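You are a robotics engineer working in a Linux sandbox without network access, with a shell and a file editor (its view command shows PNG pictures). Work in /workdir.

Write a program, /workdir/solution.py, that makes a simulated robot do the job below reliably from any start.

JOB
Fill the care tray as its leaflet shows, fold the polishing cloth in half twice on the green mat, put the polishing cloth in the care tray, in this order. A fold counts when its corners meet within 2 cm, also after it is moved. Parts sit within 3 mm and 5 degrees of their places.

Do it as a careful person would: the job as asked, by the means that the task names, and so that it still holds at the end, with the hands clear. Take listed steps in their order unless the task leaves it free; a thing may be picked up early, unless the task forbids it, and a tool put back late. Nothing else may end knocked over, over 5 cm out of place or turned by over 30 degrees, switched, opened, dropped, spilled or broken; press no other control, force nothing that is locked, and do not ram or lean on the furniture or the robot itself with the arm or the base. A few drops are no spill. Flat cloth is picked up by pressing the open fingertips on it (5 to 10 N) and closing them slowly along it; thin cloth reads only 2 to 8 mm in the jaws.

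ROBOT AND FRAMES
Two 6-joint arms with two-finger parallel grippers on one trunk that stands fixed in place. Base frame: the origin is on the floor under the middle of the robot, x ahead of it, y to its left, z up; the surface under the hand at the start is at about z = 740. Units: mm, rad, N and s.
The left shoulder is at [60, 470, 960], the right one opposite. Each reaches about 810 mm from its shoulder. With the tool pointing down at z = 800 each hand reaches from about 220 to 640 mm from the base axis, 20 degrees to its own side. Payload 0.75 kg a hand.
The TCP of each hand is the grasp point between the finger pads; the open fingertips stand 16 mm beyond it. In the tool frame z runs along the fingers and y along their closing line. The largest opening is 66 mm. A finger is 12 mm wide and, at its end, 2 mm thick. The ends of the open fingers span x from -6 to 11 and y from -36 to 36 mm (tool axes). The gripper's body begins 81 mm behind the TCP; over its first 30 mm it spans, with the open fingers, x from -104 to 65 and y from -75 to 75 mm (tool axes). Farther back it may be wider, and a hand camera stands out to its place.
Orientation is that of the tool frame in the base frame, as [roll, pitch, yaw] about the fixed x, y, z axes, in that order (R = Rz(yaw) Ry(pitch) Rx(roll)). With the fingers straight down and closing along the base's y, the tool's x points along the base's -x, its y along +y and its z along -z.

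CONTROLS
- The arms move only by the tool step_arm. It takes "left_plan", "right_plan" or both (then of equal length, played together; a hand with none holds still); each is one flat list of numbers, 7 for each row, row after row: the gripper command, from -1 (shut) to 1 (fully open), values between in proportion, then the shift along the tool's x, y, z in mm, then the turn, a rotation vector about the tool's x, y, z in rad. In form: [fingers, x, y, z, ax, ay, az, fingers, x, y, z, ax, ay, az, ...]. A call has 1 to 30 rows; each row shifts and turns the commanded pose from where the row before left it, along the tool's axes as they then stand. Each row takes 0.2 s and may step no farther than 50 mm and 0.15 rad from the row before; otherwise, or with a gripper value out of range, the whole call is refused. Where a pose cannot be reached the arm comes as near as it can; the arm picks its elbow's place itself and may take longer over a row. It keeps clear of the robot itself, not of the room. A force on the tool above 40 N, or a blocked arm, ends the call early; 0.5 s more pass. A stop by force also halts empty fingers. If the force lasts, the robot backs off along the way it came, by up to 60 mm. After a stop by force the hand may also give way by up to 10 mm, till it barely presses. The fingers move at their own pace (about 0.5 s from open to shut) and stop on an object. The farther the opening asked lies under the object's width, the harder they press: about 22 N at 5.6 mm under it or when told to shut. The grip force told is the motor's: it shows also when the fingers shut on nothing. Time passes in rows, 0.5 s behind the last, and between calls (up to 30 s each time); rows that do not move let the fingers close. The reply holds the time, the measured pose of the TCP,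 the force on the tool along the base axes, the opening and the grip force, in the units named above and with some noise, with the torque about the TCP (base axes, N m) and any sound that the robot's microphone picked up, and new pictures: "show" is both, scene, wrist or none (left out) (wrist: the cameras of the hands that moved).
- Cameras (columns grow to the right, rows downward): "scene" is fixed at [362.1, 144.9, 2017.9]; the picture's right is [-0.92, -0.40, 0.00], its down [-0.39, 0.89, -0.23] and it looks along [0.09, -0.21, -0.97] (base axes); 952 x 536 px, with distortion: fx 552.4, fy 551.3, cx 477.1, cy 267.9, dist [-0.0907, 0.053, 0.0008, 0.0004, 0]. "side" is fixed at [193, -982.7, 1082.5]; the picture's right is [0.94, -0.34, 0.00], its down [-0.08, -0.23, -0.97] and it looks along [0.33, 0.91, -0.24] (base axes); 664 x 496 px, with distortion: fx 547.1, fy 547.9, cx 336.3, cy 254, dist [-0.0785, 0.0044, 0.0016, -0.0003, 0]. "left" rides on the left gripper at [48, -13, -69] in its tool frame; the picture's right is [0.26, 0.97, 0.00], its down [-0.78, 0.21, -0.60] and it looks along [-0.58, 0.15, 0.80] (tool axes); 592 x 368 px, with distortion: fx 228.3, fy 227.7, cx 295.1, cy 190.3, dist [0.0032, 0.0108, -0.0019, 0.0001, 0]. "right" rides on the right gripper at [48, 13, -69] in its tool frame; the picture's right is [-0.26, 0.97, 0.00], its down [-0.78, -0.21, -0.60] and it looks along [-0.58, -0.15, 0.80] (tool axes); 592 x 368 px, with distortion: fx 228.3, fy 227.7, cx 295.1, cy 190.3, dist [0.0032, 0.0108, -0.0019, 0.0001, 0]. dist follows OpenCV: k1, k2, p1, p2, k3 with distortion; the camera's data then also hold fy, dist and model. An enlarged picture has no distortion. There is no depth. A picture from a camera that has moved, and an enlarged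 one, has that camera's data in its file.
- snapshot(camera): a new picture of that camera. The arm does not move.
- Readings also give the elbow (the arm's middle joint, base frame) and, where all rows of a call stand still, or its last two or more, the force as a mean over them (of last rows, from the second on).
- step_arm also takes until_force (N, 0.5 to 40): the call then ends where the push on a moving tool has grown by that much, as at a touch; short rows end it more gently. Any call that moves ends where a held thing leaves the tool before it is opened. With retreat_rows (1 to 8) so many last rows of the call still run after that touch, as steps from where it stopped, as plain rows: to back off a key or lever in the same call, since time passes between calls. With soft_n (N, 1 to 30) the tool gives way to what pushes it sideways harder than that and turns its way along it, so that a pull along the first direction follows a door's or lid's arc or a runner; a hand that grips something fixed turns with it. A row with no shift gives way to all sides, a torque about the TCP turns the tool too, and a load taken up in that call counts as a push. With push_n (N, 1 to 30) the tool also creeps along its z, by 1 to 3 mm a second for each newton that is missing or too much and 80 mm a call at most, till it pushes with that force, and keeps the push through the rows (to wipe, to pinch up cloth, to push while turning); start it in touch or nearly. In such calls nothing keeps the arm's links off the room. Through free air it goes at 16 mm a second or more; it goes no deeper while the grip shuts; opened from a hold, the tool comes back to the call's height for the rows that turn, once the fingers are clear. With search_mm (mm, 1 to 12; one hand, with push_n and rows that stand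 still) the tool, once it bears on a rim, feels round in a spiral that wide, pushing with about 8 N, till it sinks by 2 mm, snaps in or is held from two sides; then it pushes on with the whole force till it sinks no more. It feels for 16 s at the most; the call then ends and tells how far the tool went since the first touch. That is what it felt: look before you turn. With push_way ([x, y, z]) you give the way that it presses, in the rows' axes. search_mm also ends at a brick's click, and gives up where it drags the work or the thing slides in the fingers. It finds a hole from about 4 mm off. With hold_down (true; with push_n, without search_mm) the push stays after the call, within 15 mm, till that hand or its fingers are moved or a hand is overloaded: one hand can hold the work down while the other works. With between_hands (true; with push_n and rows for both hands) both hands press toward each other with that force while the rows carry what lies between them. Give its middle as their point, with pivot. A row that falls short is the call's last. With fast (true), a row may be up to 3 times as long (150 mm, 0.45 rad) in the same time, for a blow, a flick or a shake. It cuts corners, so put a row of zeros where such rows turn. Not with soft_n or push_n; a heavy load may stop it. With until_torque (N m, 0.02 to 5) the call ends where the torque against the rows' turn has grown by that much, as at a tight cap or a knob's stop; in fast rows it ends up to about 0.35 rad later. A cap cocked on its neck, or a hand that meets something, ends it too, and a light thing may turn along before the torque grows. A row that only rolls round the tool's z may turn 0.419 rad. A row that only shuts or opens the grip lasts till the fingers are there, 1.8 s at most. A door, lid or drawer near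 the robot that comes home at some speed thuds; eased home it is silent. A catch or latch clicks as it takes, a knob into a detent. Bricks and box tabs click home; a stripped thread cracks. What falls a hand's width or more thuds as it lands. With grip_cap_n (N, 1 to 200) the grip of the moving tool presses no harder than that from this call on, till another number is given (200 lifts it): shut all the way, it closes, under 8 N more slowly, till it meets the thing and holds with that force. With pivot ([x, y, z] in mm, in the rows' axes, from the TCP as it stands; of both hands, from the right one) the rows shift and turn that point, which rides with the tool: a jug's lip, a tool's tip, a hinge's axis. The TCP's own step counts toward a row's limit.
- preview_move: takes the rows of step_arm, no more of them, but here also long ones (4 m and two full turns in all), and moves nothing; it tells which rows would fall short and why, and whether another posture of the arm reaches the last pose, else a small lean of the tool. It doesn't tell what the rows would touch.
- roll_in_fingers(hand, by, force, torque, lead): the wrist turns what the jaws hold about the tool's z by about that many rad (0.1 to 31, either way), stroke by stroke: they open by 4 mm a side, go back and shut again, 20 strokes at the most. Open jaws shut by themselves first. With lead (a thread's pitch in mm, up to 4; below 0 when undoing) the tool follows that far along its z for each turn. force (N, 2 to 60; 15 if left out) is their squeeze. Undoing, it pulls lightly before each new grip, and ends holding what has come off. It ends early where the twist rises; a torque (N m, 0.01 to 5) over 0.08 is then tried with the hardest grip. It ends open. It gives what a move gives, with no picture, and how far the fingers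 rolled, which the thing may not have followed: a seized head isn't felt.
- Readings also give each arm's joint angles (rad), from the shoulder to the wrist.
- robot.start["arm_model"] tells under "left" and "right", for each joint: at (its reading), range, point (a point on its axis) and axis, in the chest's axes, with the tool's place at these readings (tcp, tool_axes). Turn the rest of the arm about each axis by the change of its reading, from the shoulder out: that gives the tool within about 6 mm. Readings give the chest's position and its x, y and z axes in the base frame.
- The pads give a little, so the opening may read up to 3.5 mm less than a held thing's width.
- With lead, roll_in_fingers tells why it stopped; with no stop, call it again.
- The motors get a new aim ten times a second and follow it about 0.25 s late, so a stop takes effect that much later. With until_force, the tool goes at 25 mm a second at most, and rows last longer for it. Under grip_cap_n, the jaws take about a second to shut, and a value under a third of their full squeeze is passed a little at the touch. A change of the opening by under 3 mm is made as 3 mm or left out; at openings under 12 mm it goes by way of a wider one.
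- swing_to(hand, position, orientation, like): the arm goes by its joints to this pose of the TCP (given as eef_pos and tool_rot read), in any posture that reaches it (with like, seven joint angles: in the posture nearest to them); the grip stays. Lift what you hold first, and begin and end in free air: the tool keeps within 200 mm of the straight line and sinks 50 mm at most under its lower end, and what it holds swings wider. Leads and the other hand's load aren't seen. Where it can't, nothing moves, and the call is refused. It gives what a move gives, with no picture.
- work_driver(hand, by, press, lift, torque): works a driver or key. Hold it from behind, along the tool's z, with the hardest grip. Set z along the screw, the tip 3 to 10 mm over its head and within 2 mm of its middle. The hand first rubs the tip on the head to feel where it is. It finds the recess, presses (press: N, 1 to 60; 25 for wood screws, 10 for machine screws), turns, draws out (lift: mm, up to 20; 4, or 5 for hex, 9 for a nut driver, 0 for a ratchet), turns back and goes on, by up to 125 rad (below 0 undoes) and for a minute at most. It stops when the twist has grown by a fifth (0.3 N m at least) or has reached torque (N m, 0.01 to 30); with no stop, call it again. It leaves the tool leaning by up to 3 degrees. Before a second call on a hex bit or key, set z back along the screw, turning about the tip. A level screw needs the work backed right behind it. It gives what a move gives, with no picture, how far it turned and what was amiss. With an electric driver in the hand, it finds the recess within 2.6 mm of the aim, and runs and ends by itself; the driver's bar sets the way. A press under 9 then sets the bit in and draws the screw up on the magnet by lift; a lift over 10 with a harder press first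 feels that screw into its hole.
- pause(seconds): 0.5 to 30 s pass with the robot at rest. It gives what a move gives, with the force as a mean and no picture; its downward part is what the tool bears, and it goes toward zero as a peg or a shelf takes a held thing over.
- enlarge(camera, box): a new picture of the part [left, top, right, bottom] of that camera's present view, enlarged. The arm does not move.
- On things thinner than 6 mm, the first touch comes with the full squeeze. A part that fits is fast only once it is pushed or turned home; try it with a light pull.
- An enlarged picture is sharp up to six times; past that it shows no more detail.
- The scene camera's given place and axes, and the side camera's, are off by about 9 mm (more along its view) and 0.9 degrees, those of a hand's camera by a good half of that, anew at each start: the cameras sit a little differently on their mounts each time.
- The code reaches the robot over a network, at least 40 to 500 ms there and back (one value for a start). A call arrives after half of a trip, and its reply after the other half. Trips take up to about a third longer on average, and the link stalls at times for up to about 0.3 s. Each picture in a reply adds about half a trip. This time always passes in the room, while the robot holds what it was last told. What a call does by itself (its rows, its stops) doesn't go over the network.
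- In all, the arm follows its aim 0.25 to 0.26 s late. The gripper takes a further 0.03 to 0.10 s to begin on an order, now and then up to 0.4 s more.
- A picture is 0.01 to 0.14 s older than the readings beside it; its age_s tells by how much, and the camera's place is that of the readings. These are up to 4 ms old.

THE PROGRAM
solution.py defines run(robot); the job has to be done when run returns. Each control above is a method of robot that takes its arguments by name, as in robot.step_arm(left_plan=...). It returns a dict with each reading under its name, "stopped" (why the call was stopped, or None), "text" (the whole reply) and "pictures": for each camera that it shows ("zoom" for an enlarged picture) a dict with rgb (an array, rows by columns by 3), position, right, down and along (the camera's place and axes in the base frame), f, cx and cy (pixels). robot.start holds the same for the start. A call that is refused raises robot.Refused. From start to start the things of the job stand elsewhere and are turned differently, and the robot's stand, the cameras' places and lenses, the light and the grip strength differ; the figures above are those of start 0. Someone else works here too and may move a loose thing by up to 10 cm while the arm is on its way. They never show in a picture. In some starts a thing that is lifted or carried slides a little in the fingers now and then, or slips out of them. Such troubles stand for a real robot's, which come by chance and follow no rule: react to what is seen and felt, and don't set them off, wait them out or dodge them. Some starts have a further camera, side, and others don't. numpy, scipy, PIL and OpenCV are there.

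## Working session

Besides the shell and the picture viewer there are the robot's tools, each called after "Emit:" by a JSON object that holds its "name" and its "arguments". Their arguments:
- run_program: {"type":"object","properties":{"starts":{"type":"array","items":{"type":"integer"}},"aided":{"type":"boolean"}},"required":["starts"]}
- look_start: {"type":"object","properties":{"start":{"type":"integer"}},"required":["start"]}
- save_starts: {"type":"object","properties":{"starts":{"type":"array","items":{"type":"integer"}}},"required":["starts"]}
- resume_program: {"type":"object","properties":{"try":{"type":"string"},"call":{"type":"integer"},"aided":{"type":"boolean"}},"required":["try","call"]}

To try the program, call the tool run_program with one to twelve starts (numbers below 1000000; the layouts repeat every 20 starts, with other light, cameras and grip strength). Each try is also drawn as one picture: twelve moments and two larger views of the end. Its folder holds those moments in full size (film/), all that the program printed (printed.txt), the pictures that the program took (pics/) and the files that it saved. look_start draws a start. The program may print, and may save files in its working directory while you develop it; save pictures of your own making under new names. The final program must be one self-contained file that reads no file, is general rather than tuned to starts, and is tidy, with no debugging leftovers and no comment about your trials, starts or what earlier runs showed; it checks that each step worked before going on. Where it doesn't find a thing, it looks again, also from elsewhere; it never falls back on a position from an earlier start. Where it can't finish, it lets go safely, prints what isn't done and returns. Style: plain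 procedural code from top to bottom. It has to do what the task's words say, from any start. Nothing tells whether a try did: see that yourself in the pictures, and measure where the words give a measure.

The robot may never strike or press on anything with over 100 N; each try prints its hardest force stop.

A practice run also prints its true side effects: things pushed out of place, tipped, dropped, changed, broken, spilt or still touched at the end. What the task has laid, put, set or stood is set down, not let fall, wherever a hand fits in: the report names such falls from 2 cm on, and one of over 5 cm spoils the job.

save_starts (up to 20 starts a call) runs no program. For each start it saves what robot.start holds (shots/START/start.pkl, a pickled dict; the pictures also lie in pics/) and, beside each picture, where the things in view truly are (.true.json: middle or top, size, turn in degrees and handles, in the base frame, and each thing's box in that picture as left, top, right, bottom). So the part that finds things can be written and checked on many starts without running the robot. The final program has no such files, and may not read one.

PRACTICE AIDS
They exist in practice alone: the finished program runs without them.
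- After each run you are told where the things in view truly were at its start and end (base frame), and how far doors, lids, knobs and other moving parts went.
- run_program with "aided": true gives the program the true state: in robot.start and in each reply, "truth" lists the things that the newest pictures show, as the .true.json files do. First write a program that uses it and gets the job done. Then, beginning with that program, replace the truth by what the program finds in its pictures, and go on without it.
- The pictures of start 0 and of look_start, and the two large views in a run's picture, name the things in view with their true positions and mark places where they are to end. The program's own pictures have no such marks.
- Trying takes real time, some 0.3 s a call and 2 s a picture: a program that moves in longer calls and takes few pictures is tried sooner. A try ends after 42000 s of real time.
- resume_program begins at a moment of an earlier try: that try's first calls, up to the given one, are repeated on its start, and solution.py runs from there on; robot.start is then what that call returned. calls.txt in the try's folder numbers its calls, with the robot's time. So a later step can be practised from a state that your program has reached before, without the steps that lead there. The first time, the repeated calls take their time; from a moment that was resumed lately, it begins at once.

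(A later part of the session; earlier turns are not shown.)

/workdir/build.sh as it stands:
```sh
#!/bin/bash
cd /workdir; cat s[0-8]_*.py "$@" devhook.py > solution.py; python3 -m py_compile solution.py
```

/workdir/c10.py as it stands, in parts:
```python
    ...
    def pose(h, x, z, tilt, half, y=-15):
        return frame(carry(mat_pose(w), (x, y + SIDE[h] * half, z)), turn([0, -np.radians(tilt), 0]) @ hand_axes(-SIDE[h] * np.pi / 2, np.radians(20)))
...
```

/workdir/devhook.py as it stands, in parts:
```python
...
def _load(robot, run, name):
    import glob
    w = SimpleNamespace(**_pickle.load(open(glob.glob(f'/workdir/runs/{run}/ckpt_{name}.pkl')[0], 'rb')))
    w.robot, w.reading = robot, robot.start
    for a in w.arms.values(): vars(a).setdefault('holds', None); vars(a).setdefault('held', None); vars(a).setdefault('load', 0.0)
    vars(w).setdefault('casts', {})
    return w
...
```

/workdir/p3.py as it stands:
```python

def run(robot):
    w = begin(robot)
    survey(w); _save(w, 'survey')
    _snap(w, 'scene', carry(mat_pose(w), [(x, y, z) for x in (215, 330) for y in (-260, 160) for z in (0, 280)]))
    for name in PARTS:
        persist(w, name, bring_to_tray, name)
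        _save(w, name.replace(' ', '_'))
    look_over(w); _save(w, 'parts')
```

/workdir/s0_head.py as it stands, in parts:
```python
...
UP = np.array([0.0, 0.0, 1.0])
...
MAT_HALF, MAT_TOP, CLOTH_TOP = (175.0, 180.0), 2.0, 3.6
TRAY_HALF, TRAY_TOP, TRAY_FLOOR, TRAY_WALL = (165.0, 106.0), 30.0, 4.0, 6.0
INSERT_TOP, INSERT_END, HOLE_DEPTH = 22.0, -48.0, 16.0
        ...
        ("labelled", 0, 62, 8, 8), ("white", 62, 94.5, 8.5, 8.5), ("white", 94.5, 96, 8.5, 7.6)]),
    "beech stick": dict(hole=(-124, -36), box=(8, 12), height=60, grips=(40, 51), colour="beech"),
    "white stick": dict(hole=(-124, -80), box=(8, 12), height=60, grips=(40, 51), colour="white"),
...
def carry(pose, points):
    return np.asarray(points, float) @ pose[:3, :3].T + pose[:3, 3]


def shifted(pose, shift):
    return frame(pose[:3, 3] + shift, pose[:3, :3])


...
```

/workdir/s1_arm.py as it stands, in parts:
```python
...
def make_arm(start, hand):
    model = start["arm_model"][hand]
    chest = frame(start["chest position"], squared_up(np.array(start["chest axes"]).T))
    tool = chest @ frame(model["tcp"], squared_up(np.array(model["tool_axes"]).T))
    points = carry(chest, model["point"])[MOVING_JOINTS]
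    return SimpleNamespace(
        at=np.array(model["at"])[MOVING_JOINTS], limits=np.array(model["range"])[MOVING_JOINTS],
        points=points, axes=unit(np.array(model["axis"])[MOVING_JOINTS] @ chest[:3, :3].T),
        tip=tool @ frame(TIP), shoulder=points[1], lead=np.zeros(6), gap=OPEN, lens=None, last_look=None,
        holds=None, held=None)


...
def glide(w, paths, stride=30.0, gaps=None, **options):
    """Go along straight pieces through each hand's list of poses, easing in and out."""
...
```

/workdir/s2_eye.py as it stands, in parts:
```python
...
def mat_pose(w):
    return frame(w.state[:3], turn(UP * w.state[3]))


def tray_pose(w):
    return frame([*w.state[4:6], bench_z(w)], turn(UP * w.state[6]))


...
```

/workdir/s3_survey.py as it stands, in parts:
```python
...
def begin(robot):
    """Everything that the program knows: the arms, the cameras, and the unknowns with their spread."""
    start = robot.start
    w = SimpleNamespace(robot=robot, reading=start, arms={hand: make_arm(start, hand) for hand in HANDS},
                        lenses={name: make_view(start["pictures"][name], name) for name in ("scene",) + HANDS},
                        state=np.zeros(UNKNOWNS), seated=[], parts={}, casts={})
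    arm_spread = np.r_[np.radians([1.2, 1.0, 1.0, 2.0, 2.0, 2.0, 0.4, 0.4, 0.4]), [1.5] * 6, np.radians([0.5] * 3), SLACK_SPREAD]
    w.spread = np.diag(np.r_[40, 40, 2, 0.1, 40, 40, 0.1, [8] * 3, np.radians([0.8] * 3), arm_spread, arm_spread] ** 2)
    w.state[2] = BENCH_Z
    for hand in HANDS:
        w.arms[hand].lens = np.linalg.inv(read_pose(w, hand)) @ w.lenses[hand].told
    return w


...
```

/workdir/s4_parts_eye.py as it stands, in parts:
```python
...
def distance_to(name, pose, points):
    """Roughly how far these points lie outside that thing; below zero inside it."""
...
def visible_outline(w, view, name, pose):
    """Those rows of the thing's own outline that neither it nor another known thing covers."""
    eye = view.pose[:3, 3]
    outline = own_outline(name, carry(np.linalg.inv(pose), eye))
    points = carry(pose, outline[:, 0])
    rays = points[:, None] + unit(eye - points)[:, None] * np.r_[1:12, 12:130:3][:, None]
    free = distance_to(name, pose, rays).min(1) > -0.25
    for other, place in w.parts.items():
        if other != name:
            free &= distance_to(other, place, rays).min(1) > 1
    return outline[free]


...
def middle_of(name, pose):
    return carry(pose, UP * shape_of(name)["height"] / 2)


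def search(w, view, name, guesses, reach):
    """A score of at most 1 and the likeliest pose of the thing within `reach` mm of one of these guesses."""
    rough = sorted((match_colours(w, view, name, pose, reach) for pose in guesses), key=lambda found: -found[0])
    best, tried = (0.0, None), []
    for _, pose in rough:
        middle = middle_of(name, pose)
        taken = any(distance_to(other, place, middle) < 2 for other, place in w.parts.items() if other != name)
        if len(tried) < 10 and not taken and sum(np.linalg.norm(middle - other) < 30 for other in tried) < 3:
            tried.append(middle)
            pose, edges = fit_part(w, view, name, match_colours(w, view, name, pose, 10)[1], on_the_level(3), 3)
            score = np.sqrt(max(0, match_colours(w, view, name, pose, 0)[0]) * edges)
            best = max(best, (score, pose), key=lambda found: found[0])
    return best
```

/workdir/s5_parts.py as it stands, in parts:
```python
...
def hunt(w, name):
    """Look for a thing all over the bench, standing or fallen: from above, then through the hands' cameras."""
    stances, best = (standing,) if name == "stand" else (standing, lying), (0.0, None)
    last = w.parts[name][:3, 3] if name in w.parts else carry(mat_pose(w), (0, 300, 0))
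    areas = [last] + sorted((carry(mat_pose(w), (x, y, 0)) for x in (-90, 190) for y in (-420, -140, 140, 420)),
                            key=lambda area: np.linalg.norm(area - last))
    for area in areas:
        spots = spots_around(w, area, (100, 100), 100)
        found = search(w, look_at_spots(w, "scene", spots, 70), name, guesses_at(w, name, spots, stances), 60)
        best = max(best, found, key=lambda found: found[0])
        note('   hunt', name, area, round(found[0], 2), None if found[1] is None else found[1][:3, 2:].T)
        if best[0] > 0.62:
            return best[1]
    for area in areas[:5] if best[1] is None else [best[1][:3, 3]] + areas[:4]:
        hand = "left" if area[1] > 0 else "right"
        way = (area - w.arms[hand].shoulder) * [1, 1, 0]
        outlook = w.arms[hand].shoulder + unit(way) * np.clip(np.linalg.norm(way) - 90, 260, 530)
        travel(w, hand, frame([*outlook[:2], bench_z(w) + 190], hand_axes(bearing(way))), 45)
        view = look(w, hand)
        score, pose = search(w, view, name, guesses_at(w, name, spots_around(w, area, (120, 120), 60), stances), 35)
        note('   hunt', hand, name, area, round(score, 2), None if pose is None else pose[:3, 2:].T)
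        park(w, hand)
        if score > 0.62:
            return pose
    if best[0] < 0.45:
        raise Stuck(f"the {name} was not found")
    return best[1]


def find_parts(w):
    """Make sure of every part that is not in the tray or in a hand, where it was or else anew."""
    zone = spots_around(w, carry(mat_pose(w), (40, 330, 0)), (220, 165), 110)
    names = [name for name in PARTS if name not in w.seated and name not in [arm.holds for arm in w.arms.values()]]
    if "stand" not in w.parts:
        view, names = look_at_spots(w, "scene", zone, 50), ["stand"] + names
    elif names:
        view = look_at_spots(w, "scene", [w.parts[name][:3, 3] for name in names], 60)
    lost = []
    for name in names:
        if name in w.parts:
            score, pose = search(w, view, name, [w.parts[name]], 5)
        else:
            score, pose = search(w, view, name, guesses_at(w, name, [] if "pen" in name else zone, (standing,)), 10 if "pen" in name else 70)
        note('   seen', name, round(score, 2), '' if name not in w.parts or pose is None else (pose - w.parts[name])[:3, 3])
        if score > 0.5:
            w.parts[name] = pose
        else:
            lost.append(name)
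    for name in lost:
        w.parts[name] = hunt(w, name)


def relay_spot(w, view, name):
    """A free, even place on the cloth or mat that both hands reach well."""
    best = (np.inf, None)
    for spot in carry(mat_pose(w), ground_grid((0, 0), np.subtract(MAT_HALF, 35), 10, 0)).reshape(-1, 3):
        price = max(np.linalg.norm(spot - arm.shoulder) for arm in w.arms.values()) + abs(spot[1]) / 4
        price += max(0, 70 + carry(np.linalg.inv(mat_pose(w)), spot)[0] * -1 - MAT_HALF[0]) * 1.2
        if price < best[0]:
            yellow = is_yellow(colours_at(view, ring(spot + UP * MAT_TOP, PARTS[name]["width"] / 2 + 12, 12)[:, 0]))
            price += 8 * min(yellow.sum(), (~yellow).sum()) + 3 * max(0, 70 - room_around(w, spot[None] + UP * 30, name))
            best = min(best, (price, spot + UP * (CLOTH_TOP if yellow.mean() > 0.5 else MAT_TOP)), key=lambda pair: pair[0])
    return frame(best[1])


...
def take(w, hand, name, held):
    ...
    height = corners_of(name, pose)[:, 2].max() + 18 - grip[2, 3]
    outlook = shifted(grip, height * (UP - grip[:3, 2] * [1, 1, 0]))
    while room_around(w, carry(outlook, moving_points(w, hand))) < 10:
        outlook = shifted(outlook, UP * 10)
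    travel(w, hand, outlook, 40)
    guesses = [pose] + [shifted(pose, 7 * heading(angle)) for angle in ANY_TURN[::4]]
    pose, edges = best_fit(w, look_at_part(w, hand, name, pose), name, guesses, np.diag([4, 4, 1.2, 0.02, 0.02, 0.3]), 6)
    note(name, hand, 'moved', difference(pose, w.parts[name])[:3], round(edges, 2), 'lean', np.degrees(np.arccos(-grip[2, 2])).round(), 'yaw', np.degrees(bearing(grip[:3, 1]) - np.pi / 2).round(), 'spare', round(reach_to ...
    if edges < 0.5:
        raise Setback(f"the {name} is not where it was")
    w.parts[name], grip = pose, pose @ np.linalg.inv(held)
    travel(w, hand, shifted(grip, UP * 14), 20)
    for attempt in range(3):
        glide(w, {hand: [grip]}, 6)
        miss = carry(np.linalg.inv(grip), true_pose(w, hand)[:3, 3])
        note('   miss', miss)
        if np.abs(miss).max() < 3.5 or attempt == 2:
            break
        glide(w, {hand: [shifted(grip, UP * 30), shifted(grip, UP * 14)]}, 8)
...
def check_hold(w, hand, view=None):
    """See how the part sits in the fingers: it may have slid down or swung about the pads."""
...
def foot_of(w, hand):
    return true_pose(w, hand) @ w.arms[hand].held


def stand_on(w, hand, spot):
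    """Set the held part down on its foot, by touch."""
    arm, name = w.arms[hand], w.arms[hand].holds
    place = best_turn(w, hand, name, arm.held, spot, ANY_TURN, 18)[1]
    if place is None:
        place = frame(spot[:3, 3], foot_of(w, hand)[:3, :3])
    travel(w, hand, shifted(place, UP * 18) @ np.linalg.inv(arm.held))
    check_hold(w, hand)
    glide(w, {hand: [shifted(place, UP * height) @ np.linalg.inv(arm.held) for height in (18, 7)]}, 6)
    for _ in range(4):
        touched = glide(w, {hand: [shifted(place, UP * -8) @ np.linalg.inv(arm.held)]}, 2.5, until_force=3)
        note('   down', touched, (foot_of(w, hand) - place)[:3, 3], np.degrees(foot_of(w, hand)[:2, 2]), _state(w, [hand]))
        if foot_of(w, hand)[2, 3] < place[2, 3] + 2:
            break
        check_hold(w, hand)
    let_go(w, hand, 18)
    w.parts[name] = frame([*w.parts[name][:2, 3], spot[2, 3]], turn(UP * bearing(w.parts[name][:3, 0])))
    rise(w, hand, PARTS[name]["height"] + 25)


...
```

Emit:
{"name": "run_program", "arguments": {"starts": [0,7,8,13]}}

```text
start 0: the program ran to its end; ended at 3 s after 1 calls; force stops 0; side effects: none; picture: runs/029_start0/film.png
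truly, at the start (base frame, mm): polish tin middle [408.0, 77.0, 759.0], turned 51.0 degrees; oil bottle middle [417.0, 250.0, 784.0], turned 156.0 degrees; wax brush middle [477.0, 109.0, 781.0], turned 90.0 degrees; beech touch up pen middle [550.0, 120.0, 792.0], turned -90.0 degrees; white touch up pen middle [550.0, 200.0, 792.0], turned -90.0 degrees; beech filler stick middle [453.0, 163.0, 770.0], turned -41.0 degrees; white filler stick middle [630.0, 123.0, 770.0], turned 21.0 degrees; polishing cloth middle [532.0, -113.0, 744.0], its own corners [[380.0, 14.0, 743.0], [398.0, -263.0, 743.0], [683.0, -231.0, 743.0], [668.0, 24.0, 743.0]], 94% lying open; green mat top [520.0, -115.0, 742.0], turned -90.0 degrees; care tray top [576.0, -420.0, 744.0], turned -90.0 degrees; care tray middle [520.0, -420.0, 755.0], turned -90.0 degrees; small drawer box middle [620.0, 480.0, 762.0], turned -90.0 degrees
truly, at the end (base frame, mm): polish tin middle [408.0, 77.0, 759.0], turned 51.0 degrees; oil bottle middle [417.0, 250.0, 784.0], turned 156.0 degrees; wax brush middle [477.0, 109.0, 781.0], turned 90.0 degrees; beech touch up pen middle [550.0, 120.0, 792.0], turned -90.0 degrees; white touch up pen middle [550.0, 200.0, 792.0], turned -90.0 degrees; beech filler stick middle [453.0, 163.0, 770.0], turned -41.0 degrees; white filler stick middle [630.0, 123.0, 770.0], turned 21.0 degrees; polishing cloth middle [532.0, -113.0, 744.0], its own corners [[380.0, 14.0, 743.0], [398.0, -263.0, 743.0], [683.0, -231.0, 743.0], [668.0, 24.0, 743.0]], 94% lying open; green mat top [520.0, -115.0, 742.0], turned -90.0 degrees; care tray top [576.0, -420.0, 744.0], turned -90.0 degrees; riser side middle [415.0, -730.0, 780.0], turned 90.0 degrees; riser divider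 middle [485.0, -730.0, 780.0], turned 90.0 degrees; care tray middle [520.0, -420.0, 755.0], turned -90.0 degrees; riser side middle [555.0, -730.0, 780.0], turned 90.0 degrees
Traceback (most recent call last):
  File "solution.py", line 1419, in run
    try: _run(lg)
         ~~~~^^^^
  File "solution.py", line 1387, in run
    survey(w); _save(w, 'survey')
    ~~~~~~^^^
  File "solution.py", line 751, in survey
    glide(w, {hand: [park_pose(w, hand)] for hand in HANDS}, 45, {hand: OPEN for hand in HANDS})
    ~~~~~^^^^^^^^^^^^^^^^^^^^^^^^^^^^^^^^^^^^^^^^^^^^^^^^^^^^^^^^^^^^^^^^^^^^^^^^^^^^^^^^^^^^^^^
  File "solution.py", line 323, in glide
    return play(w, tracks, gaps, **options)
  File "solution.py", line 301, in play
    check_grip(w, hand)
    ~~~~~~~~~~^^^^^^^^^
  File "solution.py", line 280, in check_grip
    if w.reading[hand + "_finger_gap"] < 0.4 * arm.load:
                                               ^^^^^^^^
AttributeError: 'types.SimpleNamespace' object has no attribute 'load'. Did you mean: 'lead'?
cpu 0.1

start 7: the program ran to its end; ended at 4 s after 1 calls; force stops 0; side effects: none; picture: runs/029_start7/film.png
truly, at the start (base frame, mm): polish tin middle [297.0, 352.0, 758.0], turned -122.0 degrees; oil bottle middle [494.0, 353.0, 784.0], turned -66.0 degrees; wax brush middle [673.0, 273.0, 781.0], turned -173.0 degrees; beech touch up pen middle [450.0, 270.0, 792.0], turned -90.0 degrees; white touch up pen middle [450.0, 350.0, 792.0], turned -90.0 degrees; beech filler stick middle [375.0, 408.0, 770.0], turned 78.0 degrees; white filler stick middle [295.0, 229.0, 770.0], turned 102.0 degrees; polishing cloth middle [425.0, 51.0, 744.0], its own corners [[266.0, 169.0, 743.0], [299.0, -106.0, 743.0],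 [582.0, -58.0, 743.0], [553.0, 196.0, 743.0]], 94% lying open; green mat top [420.0, 35.0, 742.0], turned -90.0 degrees; care tray top [476.0, -270.0, 744.0], turned -90.0 degrees; care tray middle [420.0, -270.0, 755.0], turned -90.0 degrees
truly, at the end (base frame, mm): polish tin middle [297.0, 352.0, 758.0], turned -122.0 degrees; oil bottle middle [494.0, 353.0, 784.0], turned -66.0 degrees; wax brush middle [673.0, 273.0, 781.0], turned -173.0 degrees; beech touch up pen middle [450.0, 270.0, 792.0], turned -90.0 degrees; white touch up pen middle [450.0, 350.0, 792.0], turned -90.0 degrees; beech filler stick middle [375.0, 408.0, 770.0], turned 78.0 degrees; white filler stick middle [295.0, 229.0, 770.0], turned 102.0 degrees; polishing cloth middle [425.0, 51.0, 744.0], its own corners [[266.0, 169.0, 743.0], [299.0, -106.0, 743.0], [582.0, -58.0, 743.0], [553.0, 196.0, 743.0]], 94% lying open; green mat top [420.0, 35.0, 742.0], turned -90.0 degrees; care tray top [476.0, -270.0, 744.0], turned -90.0 degrees; riser side middle [315.0, -580.0, 780.0], turned 90.0 degrees; riser divider middle [385.0, -580.0, 780.0], turned 90.0 degrees; riser side middle [455.0, -580.0, 780.0], turned 90.0 degrees; small drawer box middle [520.0, 630.0, 762.0], turned -90.0 degrees; care tray middle [420.0, -270.0, 755.0], turned -90.0 degrees; riser back middle [615.0, -660.0, 780.0], turned -90.0 degrees
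Traceback (most recent call last):
  File "solution.py", line 1419, in run
    try: _run(lg)
         ~~~~^^^^
  File "solution.py", line 1387, in run
    survey(w); _save(w, 'survey')
    ~~~~~~^^^
  File "solution.py", line 751, in survey
    glide(w, {hand: [park_pose(w, hand)] for hand in HANDS}, 45, {hand: OPEN for hand in HANDS})
    ~~~~~^^^^^^^^^^^^^^^^^^^^^^^^^^^^^^^^^^^^^^^^^^^^^^^^^^^^^^^^^^^^^^^^^^^^^^^^^^^^^^^^^^^^^^^
  File "solution.py", line 323, in glide
    return play(w, tracks, gaps, **options)
  File "solution.py", line 301, in play
    check_grip(w, hand)
    ~~~~~~~~~~^^^^^^^^^
  File "solution.py", line 280, in check_grip
    if w.reading[hand + "_finger_gap"] < 0.4 * arm.load:
                                               ^^^^^^^^
AttributeError: 'types.SimpleNamespace' object has no attribute 'load'. Did you mean: 'lead'?
cpu 0.1

start 8: the program ran to its end; ended at 4 s after 1 calls; force stops 0; side effects: none; picture: runs/029_start8/film.png
truly, at the start (base frame, mm): polish tin middle [384.0, 371.0, 758.0], turned 94.0 degrees; oil bottle middle [541.0, 319.0, 784.0], turned -16.0 degrees; wax brush middle [461.0, 475.0, 781.0], turned 172.0 degrees; beech touch up pen middle [500.0, 320.0, 792.0], turned -90.0 degrees; white touch up pen middle [500.0, 400.0, 792.0], turned -90.0 degrees; beech filler stick middle [667.0, 292.0, 770.0], turned 77.0 degrees; white filler stick middle [645.0, 460.0, 770.0], turned -85.0 degrees; polishing cloth middle [481.0, 89.0, 744.0], its own corners [[327.0, 214.0, 743.0], [349.0, -63.0, 743.0], [634.0, -27.0, 743.0], [615.0, 228.0, 743.0]], 94% lying open; green mat top [470.0, 85.0, 742.0], turned -90.0 degrees; care tray top [526.0, -220.0, 744.0], turned -90.0 degrees;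 care tray middle [470.0, -220.0, 755.0], turned -90.0 degrees
truly, at the end (base frame, mm): polish tin middle [384.0, 371.0, 758.0], turned 94.0 degrees; oil bottle middle [541.0, 319.0, 784.0], turned -16.0 degrees; wax brush middle [461.0, 475.0, 781.0], turned 172.0 degrees; beech touch up pen middle [500.0, 320.0, 792.0], turned -90.0 degrees; white touch up pen middle [500.0, 400.0, 792.0], turned -90.0 degrees; beech filler stick middle [667.0, 292.0, 770.0], turned 77.0 degrees; white filler stick middle [645.0, 460.0, 770.0], turned -85.0 degrees; polishing cloth middle [481.0, 89.0, 744.0], its own corners [[327.0, 214.0, 743.0], [349.0, -63.0, 743.0], [634.0, -27.0, 743.0], [615.0, 228.0, 743.0]], 94% lying open; green mat top [470.0, 85.0, 742.0], turned -90.0 degrees; care tray top [526.0, -220.0, 744.0], turned -90.0 degrees; riser side middle [365.0, -530.0, 780.0], turned 90.0 degrees; riser divider middle [435.0, -530.0, 780.0], turned 90.0 degrees; riser side middle [505.0, -530.0, 780.0], turned 90.0 degrees; small drawer box middle [570.0, 680.0, 762.0], turned -90.0 degrees
Traceback (most recent call last):
  File "solution.py", line 1419, in run
    try: _run(lg)
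         ~~~~^^^^
  File "solution.py", line 1387, in run
    survey(w); _save(w, 'survey')
    ~~~~~~^^^
  File "solution.py", line 751, in survey
    glide(w, {hand: [park_pose(w, hand)] for hand in HANDS}, 45, {hand: OPEN for hand in HANDS})
    ~~~~~^^^^^^^^^^^^^^^^^^^^^^^^^^^^^^^^^^^^^^^^^^^^^^^^^^^^^^^^^^^^^^^^^^^^^^^^^^^^^^^^^^^^^^^
  File "solution.py", line 323, in glide
    return play(w, tracks, gaps, **options)
  File "solution.py", line 301, in play
    check_grip(w, hand)
    ~~~~~~~~~~^^^^^^^^^
  File "solution.py", line 280, in check_grip
    if w.reading[hand + "_finger_gap"] < 0.4 * arm.load:
                                               ^^^^^^^^
AttributeError: 'types.SimpleNamespace' object has no attribute 'load'. Did you mean: 'lead'?
cpu 0.1

start 13: the program ran to its end; ended at 4 s after 1 calls; force stops 0; side effects: none; picture: runs/029_start13/film.png
truly, at the start (base frame, mm): polish tin middle [644.0, 268.0, 758.0], turned -165.0 degrees; oil bottle middle [691.0, 182.0, 784.0], turned -3.0 degrees; wax brush middle [467.0, 283.0, 781.0], turned -112.0 degrees; beech touch up pen middle [550.0, 220.0, 792.0], turned -90.0 degrees; white touch up pen middle [550.0, 300.0, 792.0], turned -90.0 degrees; beech filler stick middle [400.0, 352.0, 770.0], turned -49.0 degrees; white filler stick middle [613.0, 350.0, 770.0], turned -53.0 degrees; polishing cloth middle [528.0, -30.0, 744.0], its own corners [[375.0, 96.0, 743.0], [394.0, -181.0, 743.0], [679.0, -148.0, 743.0], [664.0, 108.0, 743.0]], 94% lying open; green mat top [520.0, -15.0, 742.0], turned -90.0 degrees; care tray top [576.0, -320.0, 744.0], turned -90.0 degrees; care tray middle [520.0, -320.0, 755.0], turned -90.0 degrees
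truly, at the end (base frame, mm): polish tin middle [644.0, 268.0, 758.0], turned -165.0 degrees; oil bottle middle [691.0, 182.0, 784.0], turned -3.0 degrees; wax brush middle [467.0, 283.0, 781.0], turned -112.0 degrees; beech touch up pen middle [550.0, 220.0, 792.0], turned -90.0 degrees; white touch up pen middle [550.0, 300.0, 792.0], turned -90.0 degrees; beech filler stick middle [400.0, 352.0, 770.0], turned -49.0 degrees; white filler stick middle [613.0, 350.0, 770.0], turned -53.0 degrees; polishing cloth middle [528.0, -30.0, 744.0], its own corners [[375.0, 96.0, 743.0], [394.0, -181.0, 743.0], [679.0, -148.0, 743.0], [664.0, 108.0, 743.0]], 94% lying open; green mat top [520.0, -15.0, 742.0], turned -90.0 degrees; care tray top [576.0, -320.0, 744.0], turned -90.0 degrees; riser side middle [415.0, -630.0, 780.0], turned 90.0 degrees; riser divider middle [485.0, -630.0, 780.0], turned 90.0 degrees; riser side middle [555.0, -630.0, 780.0], turned 90.0 degrees; care tray middle [520.0, -320.0, 755.0], turned -90.0 degrees; small drawer box middle [620.0, 580.0, 762.0], turned -90.0 degrees
Traceback (most recent call last):
  File "solution.py", line 1419, in run
    try: _run(lg)
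         ~~~~^^^^
  File "solution.py", line 1387, in run
    survey(w); _save(w, 'survey')
    ~~~~~~^^^
  File "solution.py", line 751, in survey
    glide(w, {hand: [park_pose(w, hand)] for hand in HANDS}, 45, {hand: OPEN for hand in HANDS})
    ~~~~~^^^^^^^^^^^^^^^^^^^^^^^^^^^^^^^^^^^^^^^^^^^^^^^^^^^^^^^^^^^^^^^^^^^^^^^^^^^^^^^^^^^^^^^
  File "solution.py", line 323, in glide
    return play(w, tracks, gaps, **options)
  File "solution.py", line 301, in play
    check_grip(w, hand)
    ~~~~~~~~~~^^^^^^^^^
  File "solution.py", line 280, in check_grip
    if w.reading[hand + "_finger_gap"] < 0.4 * arm.load:
                                               ^^^^^^^^
AttributeError: 'types.SimpleNamespace' object has no attribute 'load'. Did you mean: 'lead'?
cpu 0.1
```

```bash
cd /workdir; for d in runs/029*; do echo $d; grep -E "SETBACK|!!|hunt|went|more" $d/notes.txt | cut -c1-150; done
```

```text
runs/029_start0
runs/029_start13
runs/029_start7
runs/029_start8grep: runs/029_start0/notes.txt: No such file or directory
grep: runs/029_start13/notes.txt: No such file or directory
grep: runs/029_start7/notes.txt: No such file or directory
grep: runs/029_start8/notes.txt: No such file or directory
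```

```bash
cd /workdir && sed -i 's/holds=None, held=None)/holds=None, held=None, load=0.0)/' s1_arm.py && ./build.sh p3.py && python3 -m pyflakes solution.py 2>&1 | head; python3 - <<'E'
import ast,builtins,sys
src=open('/workdir/solution.py').read(); t=ast.parse(src)
defined=set(dir(builtins))
for n in ast.walk(t):
    if isinstance(n,(ast.FunctionDef,ast.ClassDef)): defined.add(n.name)
    if isinstance(n,ast.Name) and isinstance(n.ctx,ast.Store): defined.add(n.id)
    if isinstance(n,ast.arg): defined.add(n.arg)
    if isinstance(n,ast.alias): defined.add((n.asname or n.name).split('.')[0])
    if isinstance(n,ast.ExceptHandler) and n.name: defined.add(n.name)
print({n.id for n in ast.walk(t) if isinstance(n,ast.Name)}-defined)
E
```

```text
python3.13: No module named pyflakes
set()
```

Emit:
{"name": "run_program", "arguments": {"starts": [0]}}

```text
start 0: the program ran to its end; ended at 385 s after 206 calls; force stops 0; side effects: none; picture: runs/030_start0/film.png
truly, at the start (base frame, mm): polish tin middle [408.0, 77.0, 759.0], turned 51.0 degrees; oil bottle middle [417.0, 250.0, 784.0], turned 156.0 degrees; wax brush middle [477.0, 109.0, 781.0], turned 90.0 degrees; beech touch up pen middle [550.0, 120.0, 792.0], turned -90.0 degrees; white touch up pen middle [550.0, 200.0, 792.0], turned -90.0 degrees; beech filler stick middle [453.0, 163.0, 770.0], turned -41.0 degrees; white filler stick middle [630.0, 123.0, 770.0], turned 21.0 degrees; polishing cloth middle [532.0, -113.0, 744.0], its own corners [[380.0, 14.0, 743.0], [398.0, -263.0, 743.0], [683.0, -231.0, 743.0], [668.0, 24.0, 743.0]], 94% lying open; green mat top [520.0, -115.0, 742.0], turned -90.0 degrees; care tray top [576.0, -420.0, 744.0], turned -90.0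 degrees; care tray middle [520.0, -420.0, 755.0], turned -90.0 degrees; small drawer box middle [620.0, 480.0, 762.0], turned -90.0 degrees
truly, at the end (base frame, mm): polish tin middle [399.0, -354.0, 764.0], turned 28.0 degrees; oil bottle middle [447.0, -399.0, 790.0], turned 101.0 degrees; wax brush middle [384.0, -415.0, 787.0], turned 46.0 degrees; beech touch up pen middle [450.0, -455.0, 794.0], turned -153.0 degrees; white touch up pen middle [451.0, -500.0, 794.0], turned -155.0 degrees; beech filler stick middle [453.0, 163.0, 770.0], turned -41.0 degrees; white filler stick middle [630.0, 123.0, 770.0], turned 21.0 degrees; polishing cloth middle [532.0, -113.0, 744.0], its own corners [[383.0, 23.0, 743.0], [398.0, -263.0, 743.0], [683.0, -231.0, 743.0], [668.0, 24.0, 743.0]], 94% lying open; green mat top [520.0, -115.0, 742.0], turned -90.0 degrees; care tray top [577.0, -420.0, 744.0], turned -90.0 degrees; riser side middle [415.0, -730.0, 780.0], turned 90.0 degrees; riser divider middle [485.0, -730.0, 780.0], turned 90.0 degrees; care tray middle [521.0, -420.0, 755.0], turned -90.0 degrees; riser side middle [555.0, -730.0, 780.0], turned 90.0 degrees
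Traceback (most recent call last):
  File "solution.py", line 1419, in run
    try: _run(lg)
         ~~~~^^^^
  File "solution.py", line 1390, in run
    persist(w, name, bring_to_tray, name)
    ~~~~~~~^^^^^^^^^^^^^^^^^^^^^^^^^^^^^^
  File "solution.py", line 1377, in persist
    return step(w, *arguments)
  File "solution.py", line 1348, in bring_to_tray
    spot = relay_spot(w, look(w, "scene"), name)
  File "solution.py", line 1175, in relay_spot
    yellow = is_yellow(colours_at(view, ring(spot + UP * MAT_TOP, PARTS[name]["width"] / 2 + 12, 12)[:, 0]))
                                                                  ~~~~~~~~~~~^^^^^^^^^
KeyError: 'width'
cpu 16.0
```

```bash
cd /workdir; for d in runs/030*; do echo $d; grep -E "SETBACK|!!|hunt|went|more|tray" $d/notes.txt | cut -c1-150; done
```

```text
runs/030_start0
   tray [-0.04  0.09  0.01]
   went [-0.4   0.05 10.24] [1.9, 0.9, -1.9]
   more [ 2.    1.6  -0.39] [-0.4, 1.3, 0.6]
   tray [ 0.74 -0.27  0.01]
   hunt beech pen [550.05 117.11 743.29] 0.48 [[ -0.     0.     1.  ]
   hunt beech pen [429.27  22.69 739.53] 0.45 [[  0.    -0.     1.  ]
   hunt beech pen [709.26  21.2  739.53] 0.69 [[ -0.    -0.     1.  ]
   went [ 1.24  0.86 -0.3 ] [-1.4, -0.2, 4.4]
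   tray [0.4  0.41 0.14]
   went [-0.12  0.83 -3.21] [-0.2, -0.6, 1.6]
   tray [0.14 0.41 0.1 ]
   went [ 0.45  0.87 -0.14] [-0.8, 1.0, 4.1]
   tray [0.03 0.6  0.17]
   went [0.9  0.22 0.73] [-1.6, 0.4, 5.8]
   tray [ 0.34 -0.16 -0.01]
```

```bash
cd /workdir; cut -c1-140 runs/030_start0/notes.txt | grep -vE "shut|checkpoint" | awk '/seen/{printf "%s %s %s;", $2,$3,$4; next}{print}' | head -70
```

```text
   tray [-0.04  0.09  0.01]
stand 0.65 ;polish tin 0.95;wax brush 0.67;oil bottle 0.79;beech pen 0.66;white pen 0.83;beech stick 0.79;white stick 0.81;polish tin left moved [ 0.31 -1.3  -0.65] 0.71 lean 20.0 yaw -41.0 spare 152 room 15.1
   miss [ 1.41 -0.28  1.16]
   hold [-0.53 -0.02  1.22] tilt [-0.02 -0.74  0.01] 0.78
   down True [ 2.59 -1.43  0.1 ] [-0.41  0.24] l: p[422.  -24.7 767.5] F[ 1.5 -1.1  1.5] gap 50.1 21.8
polish tin right moved [ 1.24  1.22 -0.58] 0.75 lean 12.0 yaw 45.0 spare 75 room 72.0
   miss [-2.44 -0.73 -0.88]
   hold [ 0.06  0.17 -0.29] tilt [-0.49  0.2   0.1 ] 0.9
   holes [0.02 0.45 0.82]
   went [-0.4   0.05 10.24] [1.9, 0.9, -1.9]
   more [ 2.    1.6  -0.39] [-0.4, 1.3, 0.6]
   hold [ 1.08 -0.05 -0.81] tilt [-0.06  1.5   0.  ] 0.72
   tray [ 0.74 -0.27  0.01]
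wax brush 0.78;oil bottle 0.87;beech pen 0.46;white pen 0.87;beech stick 0.71;white stick 0.85;   hunt beech pen [550.05 117.11 743.29] 0.48 [[ -0.     0.     1.  ]
 [549.52 117.2  743.29]]
   hunt beech pen [429.27  22.69 739.53] 0.45 [[  0.    -0.     1.  ]
 [549.98 118.23 739.53]]
   hunt beech pen [709.26  21.2  739.53] 0.69 [[ -0.    -0.     1.  ]
 [549.41 117.4  743.29]]
wax brush left moved [ 1.91 -0.28  0.88] 0.87 lean 12.0 yaw -44.0 spare 97 room 14.6
   miss [0.65 1.26 0.63]
   hold [-1.24  0.22 -0.1 ] tilt [ 0.24 -1.36 -0.05] 0.91
   down True [-0.09  0.87  2.35] [ 0.18 -0.39] l: p[418.6  -1.3 770.8] F[-0.2  0.7 -1.1] gap 22.3 21.3
   hold [-0.02 -0.09  0.18] tilt [ 0.12  0.17 -0.02] 0.91
   down True [-0.66  0.29  2.48] [ 0.36 -0.48] l: p[418.1  -1.8 771.1] F[ 0.   0.4 -0.2] gap 22.3 21.4
   hold [-0.01  0.04  0.05] tilt [-0.01  0.12  0.  ] 0.87
   down True [-0.01 -0.86  3.74] [ 0.14 -0.35] l: p[418.6  -2.9 772.4] F[ 2.4 -2.   0.8] gap 22.3 21.6
   hold [-0.04  0.02  0.02] tilt [-0.02  0.05  0.  ] 0.9
   down True [ 0.89 -1.7   1.53] [-0.03 -0.11] l: p[419.4  -3.5 770.2] F[ 0.   1.5 -0.2] gap 22.3 21.5
wax brush right moved [1.57 2.72 0.72] 0.89 lean 12.0 yaw 45.0 spare 60 room 84.1
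   miss [ 2.07 -3.57  2.07]
   miss [ 4.72 -0.95  3.47]
   miss [ 2.24 -1.59  0.71]
   hold [-1.22 -0.44 -1.76] tilt [ 0.82 -1.72 -0.17] 0.94
   holes [-0.32 -0.    1.  ]
   went [ 1.24  0.86 -0.3 ] [-1.4, -0.2, 4.4]
   hold [ 3.32 -0.34  0.04] tilt [0.29 4.98 0.02] 0.74
   tray [0.4  0.41 0.14]
oil bottle 0.88;beech pen 0.51;white pen 0.88;beech stick 0.71;white stick 0.85;oil bottle left moved [ 2.48 -1.63  0.49] 0.95 lean 12.0 yaw -29.0 spare 229 room 43.4
   miss [0.7  0.64 0.67]
   hold [ 0.63  0.22 -1.02] tilt [-0.15 -0.2   0.03] 0.83
   down True [-0.05  1.62 -0.19] [ 0.22 -0.39] l: p[420.1 -12.6 777.3] F[-0.7  1.2  2.6] gap 30.0 21.5
oil bottle right moved [ 4.56 -3.02  0.2 ] 0.82 lean 12.0 yaw 45.0 spare 65 room 89.6
   miss [-0.36 -2.28  0.36]
   hold [1.88 0.42 0.88] tilt [-1.03  2.18  0.22] 0.87
   holes [-0.13 -0.23  1.01]
   went [-0.12  0.83 -3.21] [-0.2, -0.6, 1.6]
   hold [-2.06 -1.16 -1.74] tilt [ 1.13 -2.55 -0.23] 0.74
   tray [0.14 0.41 0.1 ]
beech pen 0.56;white pen 0.85;beech stick 0.7;white stick 0.87;beech pen left moved [1.19 0.07 0.65] 0.87 lean 20.0 yaw -31.0 spare 71 room 18.8
   miss [-0.49  0.19 -0.4 ]
   hold [-3.12  0.73 -0.41] tilt [-0.7  -2.7   0.25] 0.95
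   down True [ 4.4  -0.23  0.01] [-0.17  0.27] l: p[424.3  -2.9 805.3] F[ 1.  -1.2  1.8] gap 15.9 21.4
beech pen right moved [1.02 0.91 0.99] 0.9 lean 12.0 yaw 46.0 spare 54 room 103.0
   miss [ 1.11 -1.81  0.68]
   hold [ 0.12  0.95 -0.57] tilt [-0.73 -0.14  0.15] 1.0
   holes [-0.18 -0.42  0.18]
   went [ 0.45  0.87 -0.14] [-0.8, 1.0, 4.1]
   hold [-7.85 -1.57  0.05] tilt [ 1.16 -6.22 -0.16] 0.75
   tray [0.03 0.6  0.17]
white pen 0.86;beech stick 0.71;white stick 0.88;white pen left moved [ 1.77 -1.17  0.52] 0.76 lean 12.0 yaw -22.0 spare 85 room 47.0
   miss [-0.12  1.65 -0.31]
   hold [-1.91 -0.33 -0.52] tilt [ 0.44 -1.85 -0.09] 0.95
   down True [-2.17 -1.24 -0.95] [ 0.31 -0.16] l: p[417.5  -4.2 806.6] F[-1.5  0.5  5.3] gap 15.9 22.0
white pen right moved [-1.16  1.54  0.69] 0.83 lean 12.0 yaw 60.0 spare 58 room 98.4
   miss [ 1.92 -1.98  0.9 ]
   hold [-1.94  1.06 -1.22] tilt [-0.69 -1.03  0.15] 0.97
   holes [-0.21  0.18  0.54]
   went [0.9  0.22 0.73] [-1.6, 0.4, 5.8]
   hold [-3.84 -0.09  0.39] tilt [ 0.01 -3.22  0.04] 0.74
```

```bash
cd /workdir && python3 - <<'E'
s=open('s0_head.py').read()
s=s.replace('box=(8, 12), height=60','box=(8, 12), width=24, height=60')
open('s0_head.py','w').write(s)
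s=open('s3_survey.py').read()
s=s.replace('parts={}, casts={})','parts={}, casts={}, misses=[])')
open('s3_survey.py','w').write(s)
s=open('s4_parts_eye.py').read()
s=s.replace('''    free = distance_to(name, pose, rays).min(1) > -0.25
''','''    in_tray = carry(np.linalg.inv(tray_pose(w)), points)
    sunk = (np.abs(in_tray[:, :2]) < TRAY_HALF).all(1) & (in_tray[:, 0] < INSERT_END) & (in_tray[:, 2] < INSERT_TOP - 1.5)
    free = (distance_to(name, pose, rays).min(1) > -0.25) & ~sunk
''').replace('that neither it nor another known thing covers','that neither it, the tray nor another known thing covers')
s=s.replace('''            best = max(best, (score, pose), key=lambda found: found[0])
    return best''','''            score *= 0.6 ** sum(missed == name and np.linalg.norm(place - middle) < 15 for missed, place in w.misses)
            best = max(best, (score, pose), key=lambda found: found[0])
    return best''').replace('''within `reach` mm of one of these guesses."""''','''within `reach` mm of one of these guesses.

    Places where a hand has missed it before score less."""''')
open('s4_parts_eye.py','w').write(s)
s=open('s5_parts.py').read()
s=s.replace('        if score > 0.5:\n','        if score > (0.36 if name in w.parts else 0.5):\n')
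s=s.replace('''    if edges < 0.5:
        raise Setback''','''    if edges < 0.5:
        w.misses.append((name, middle_of(name, w.parts[name])))
        raise Setback''')
s=s.replace('''    for _ in range(4):
        touched = glide(w, {hand: [shifted(place, UP * -8) @ np.linalg.inv(arm.held)]}, 2.5, until_force=3)
''','''    for force in (3, 4, 6):
        touched = glide(w, {hand: [shifted(place, UP * -8) @ np.linalg.inv(arm.held)]}, 2.5, until_force=force)
''').replace('''        if foot_of(w, hand)[2, 3] < place[2, 3] + 2:
            break
        check_hold(w, hand)
''','''        if foot_of(w, hand)[2, 3] < place[2, 3] + force * 0.8:
            break
''')
s=s.replace("None if found[1] is None else found[1][:3, 2:].T","None if found[1] is None else found[1][:3, 2:].T.ravel()").replace("None if pose is None else pose[:3, 2:].T","None if pose is None else pose[:3, 2:].T.ravel()")
s=s.replace("price += max(0, 70 + carry(np.linalg.inv(mat_pose(w)), spot)[0] * -1 - MAT_HALF[0]) * 1.2","price += 1.2 * max(0, w.state[0] - MAT_HALF[0] + 70 - spot[0])")
s=s.replace('PARTS[name]["width"] / 2 + 12, 12)','PARTS[name]["width"] / 2 + 18, 12)')
open('s5_parts.py','w').write(s)
s=open('devhook.py').read().replace("vars(w).setdefault('casts', {})","vars(w).setdefault('casts', {}); vars(w).setdefault('misses', [])")
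open('devhook.py','w').write(s)
E
./build.sh p3.py
```

```text
(no output)
```

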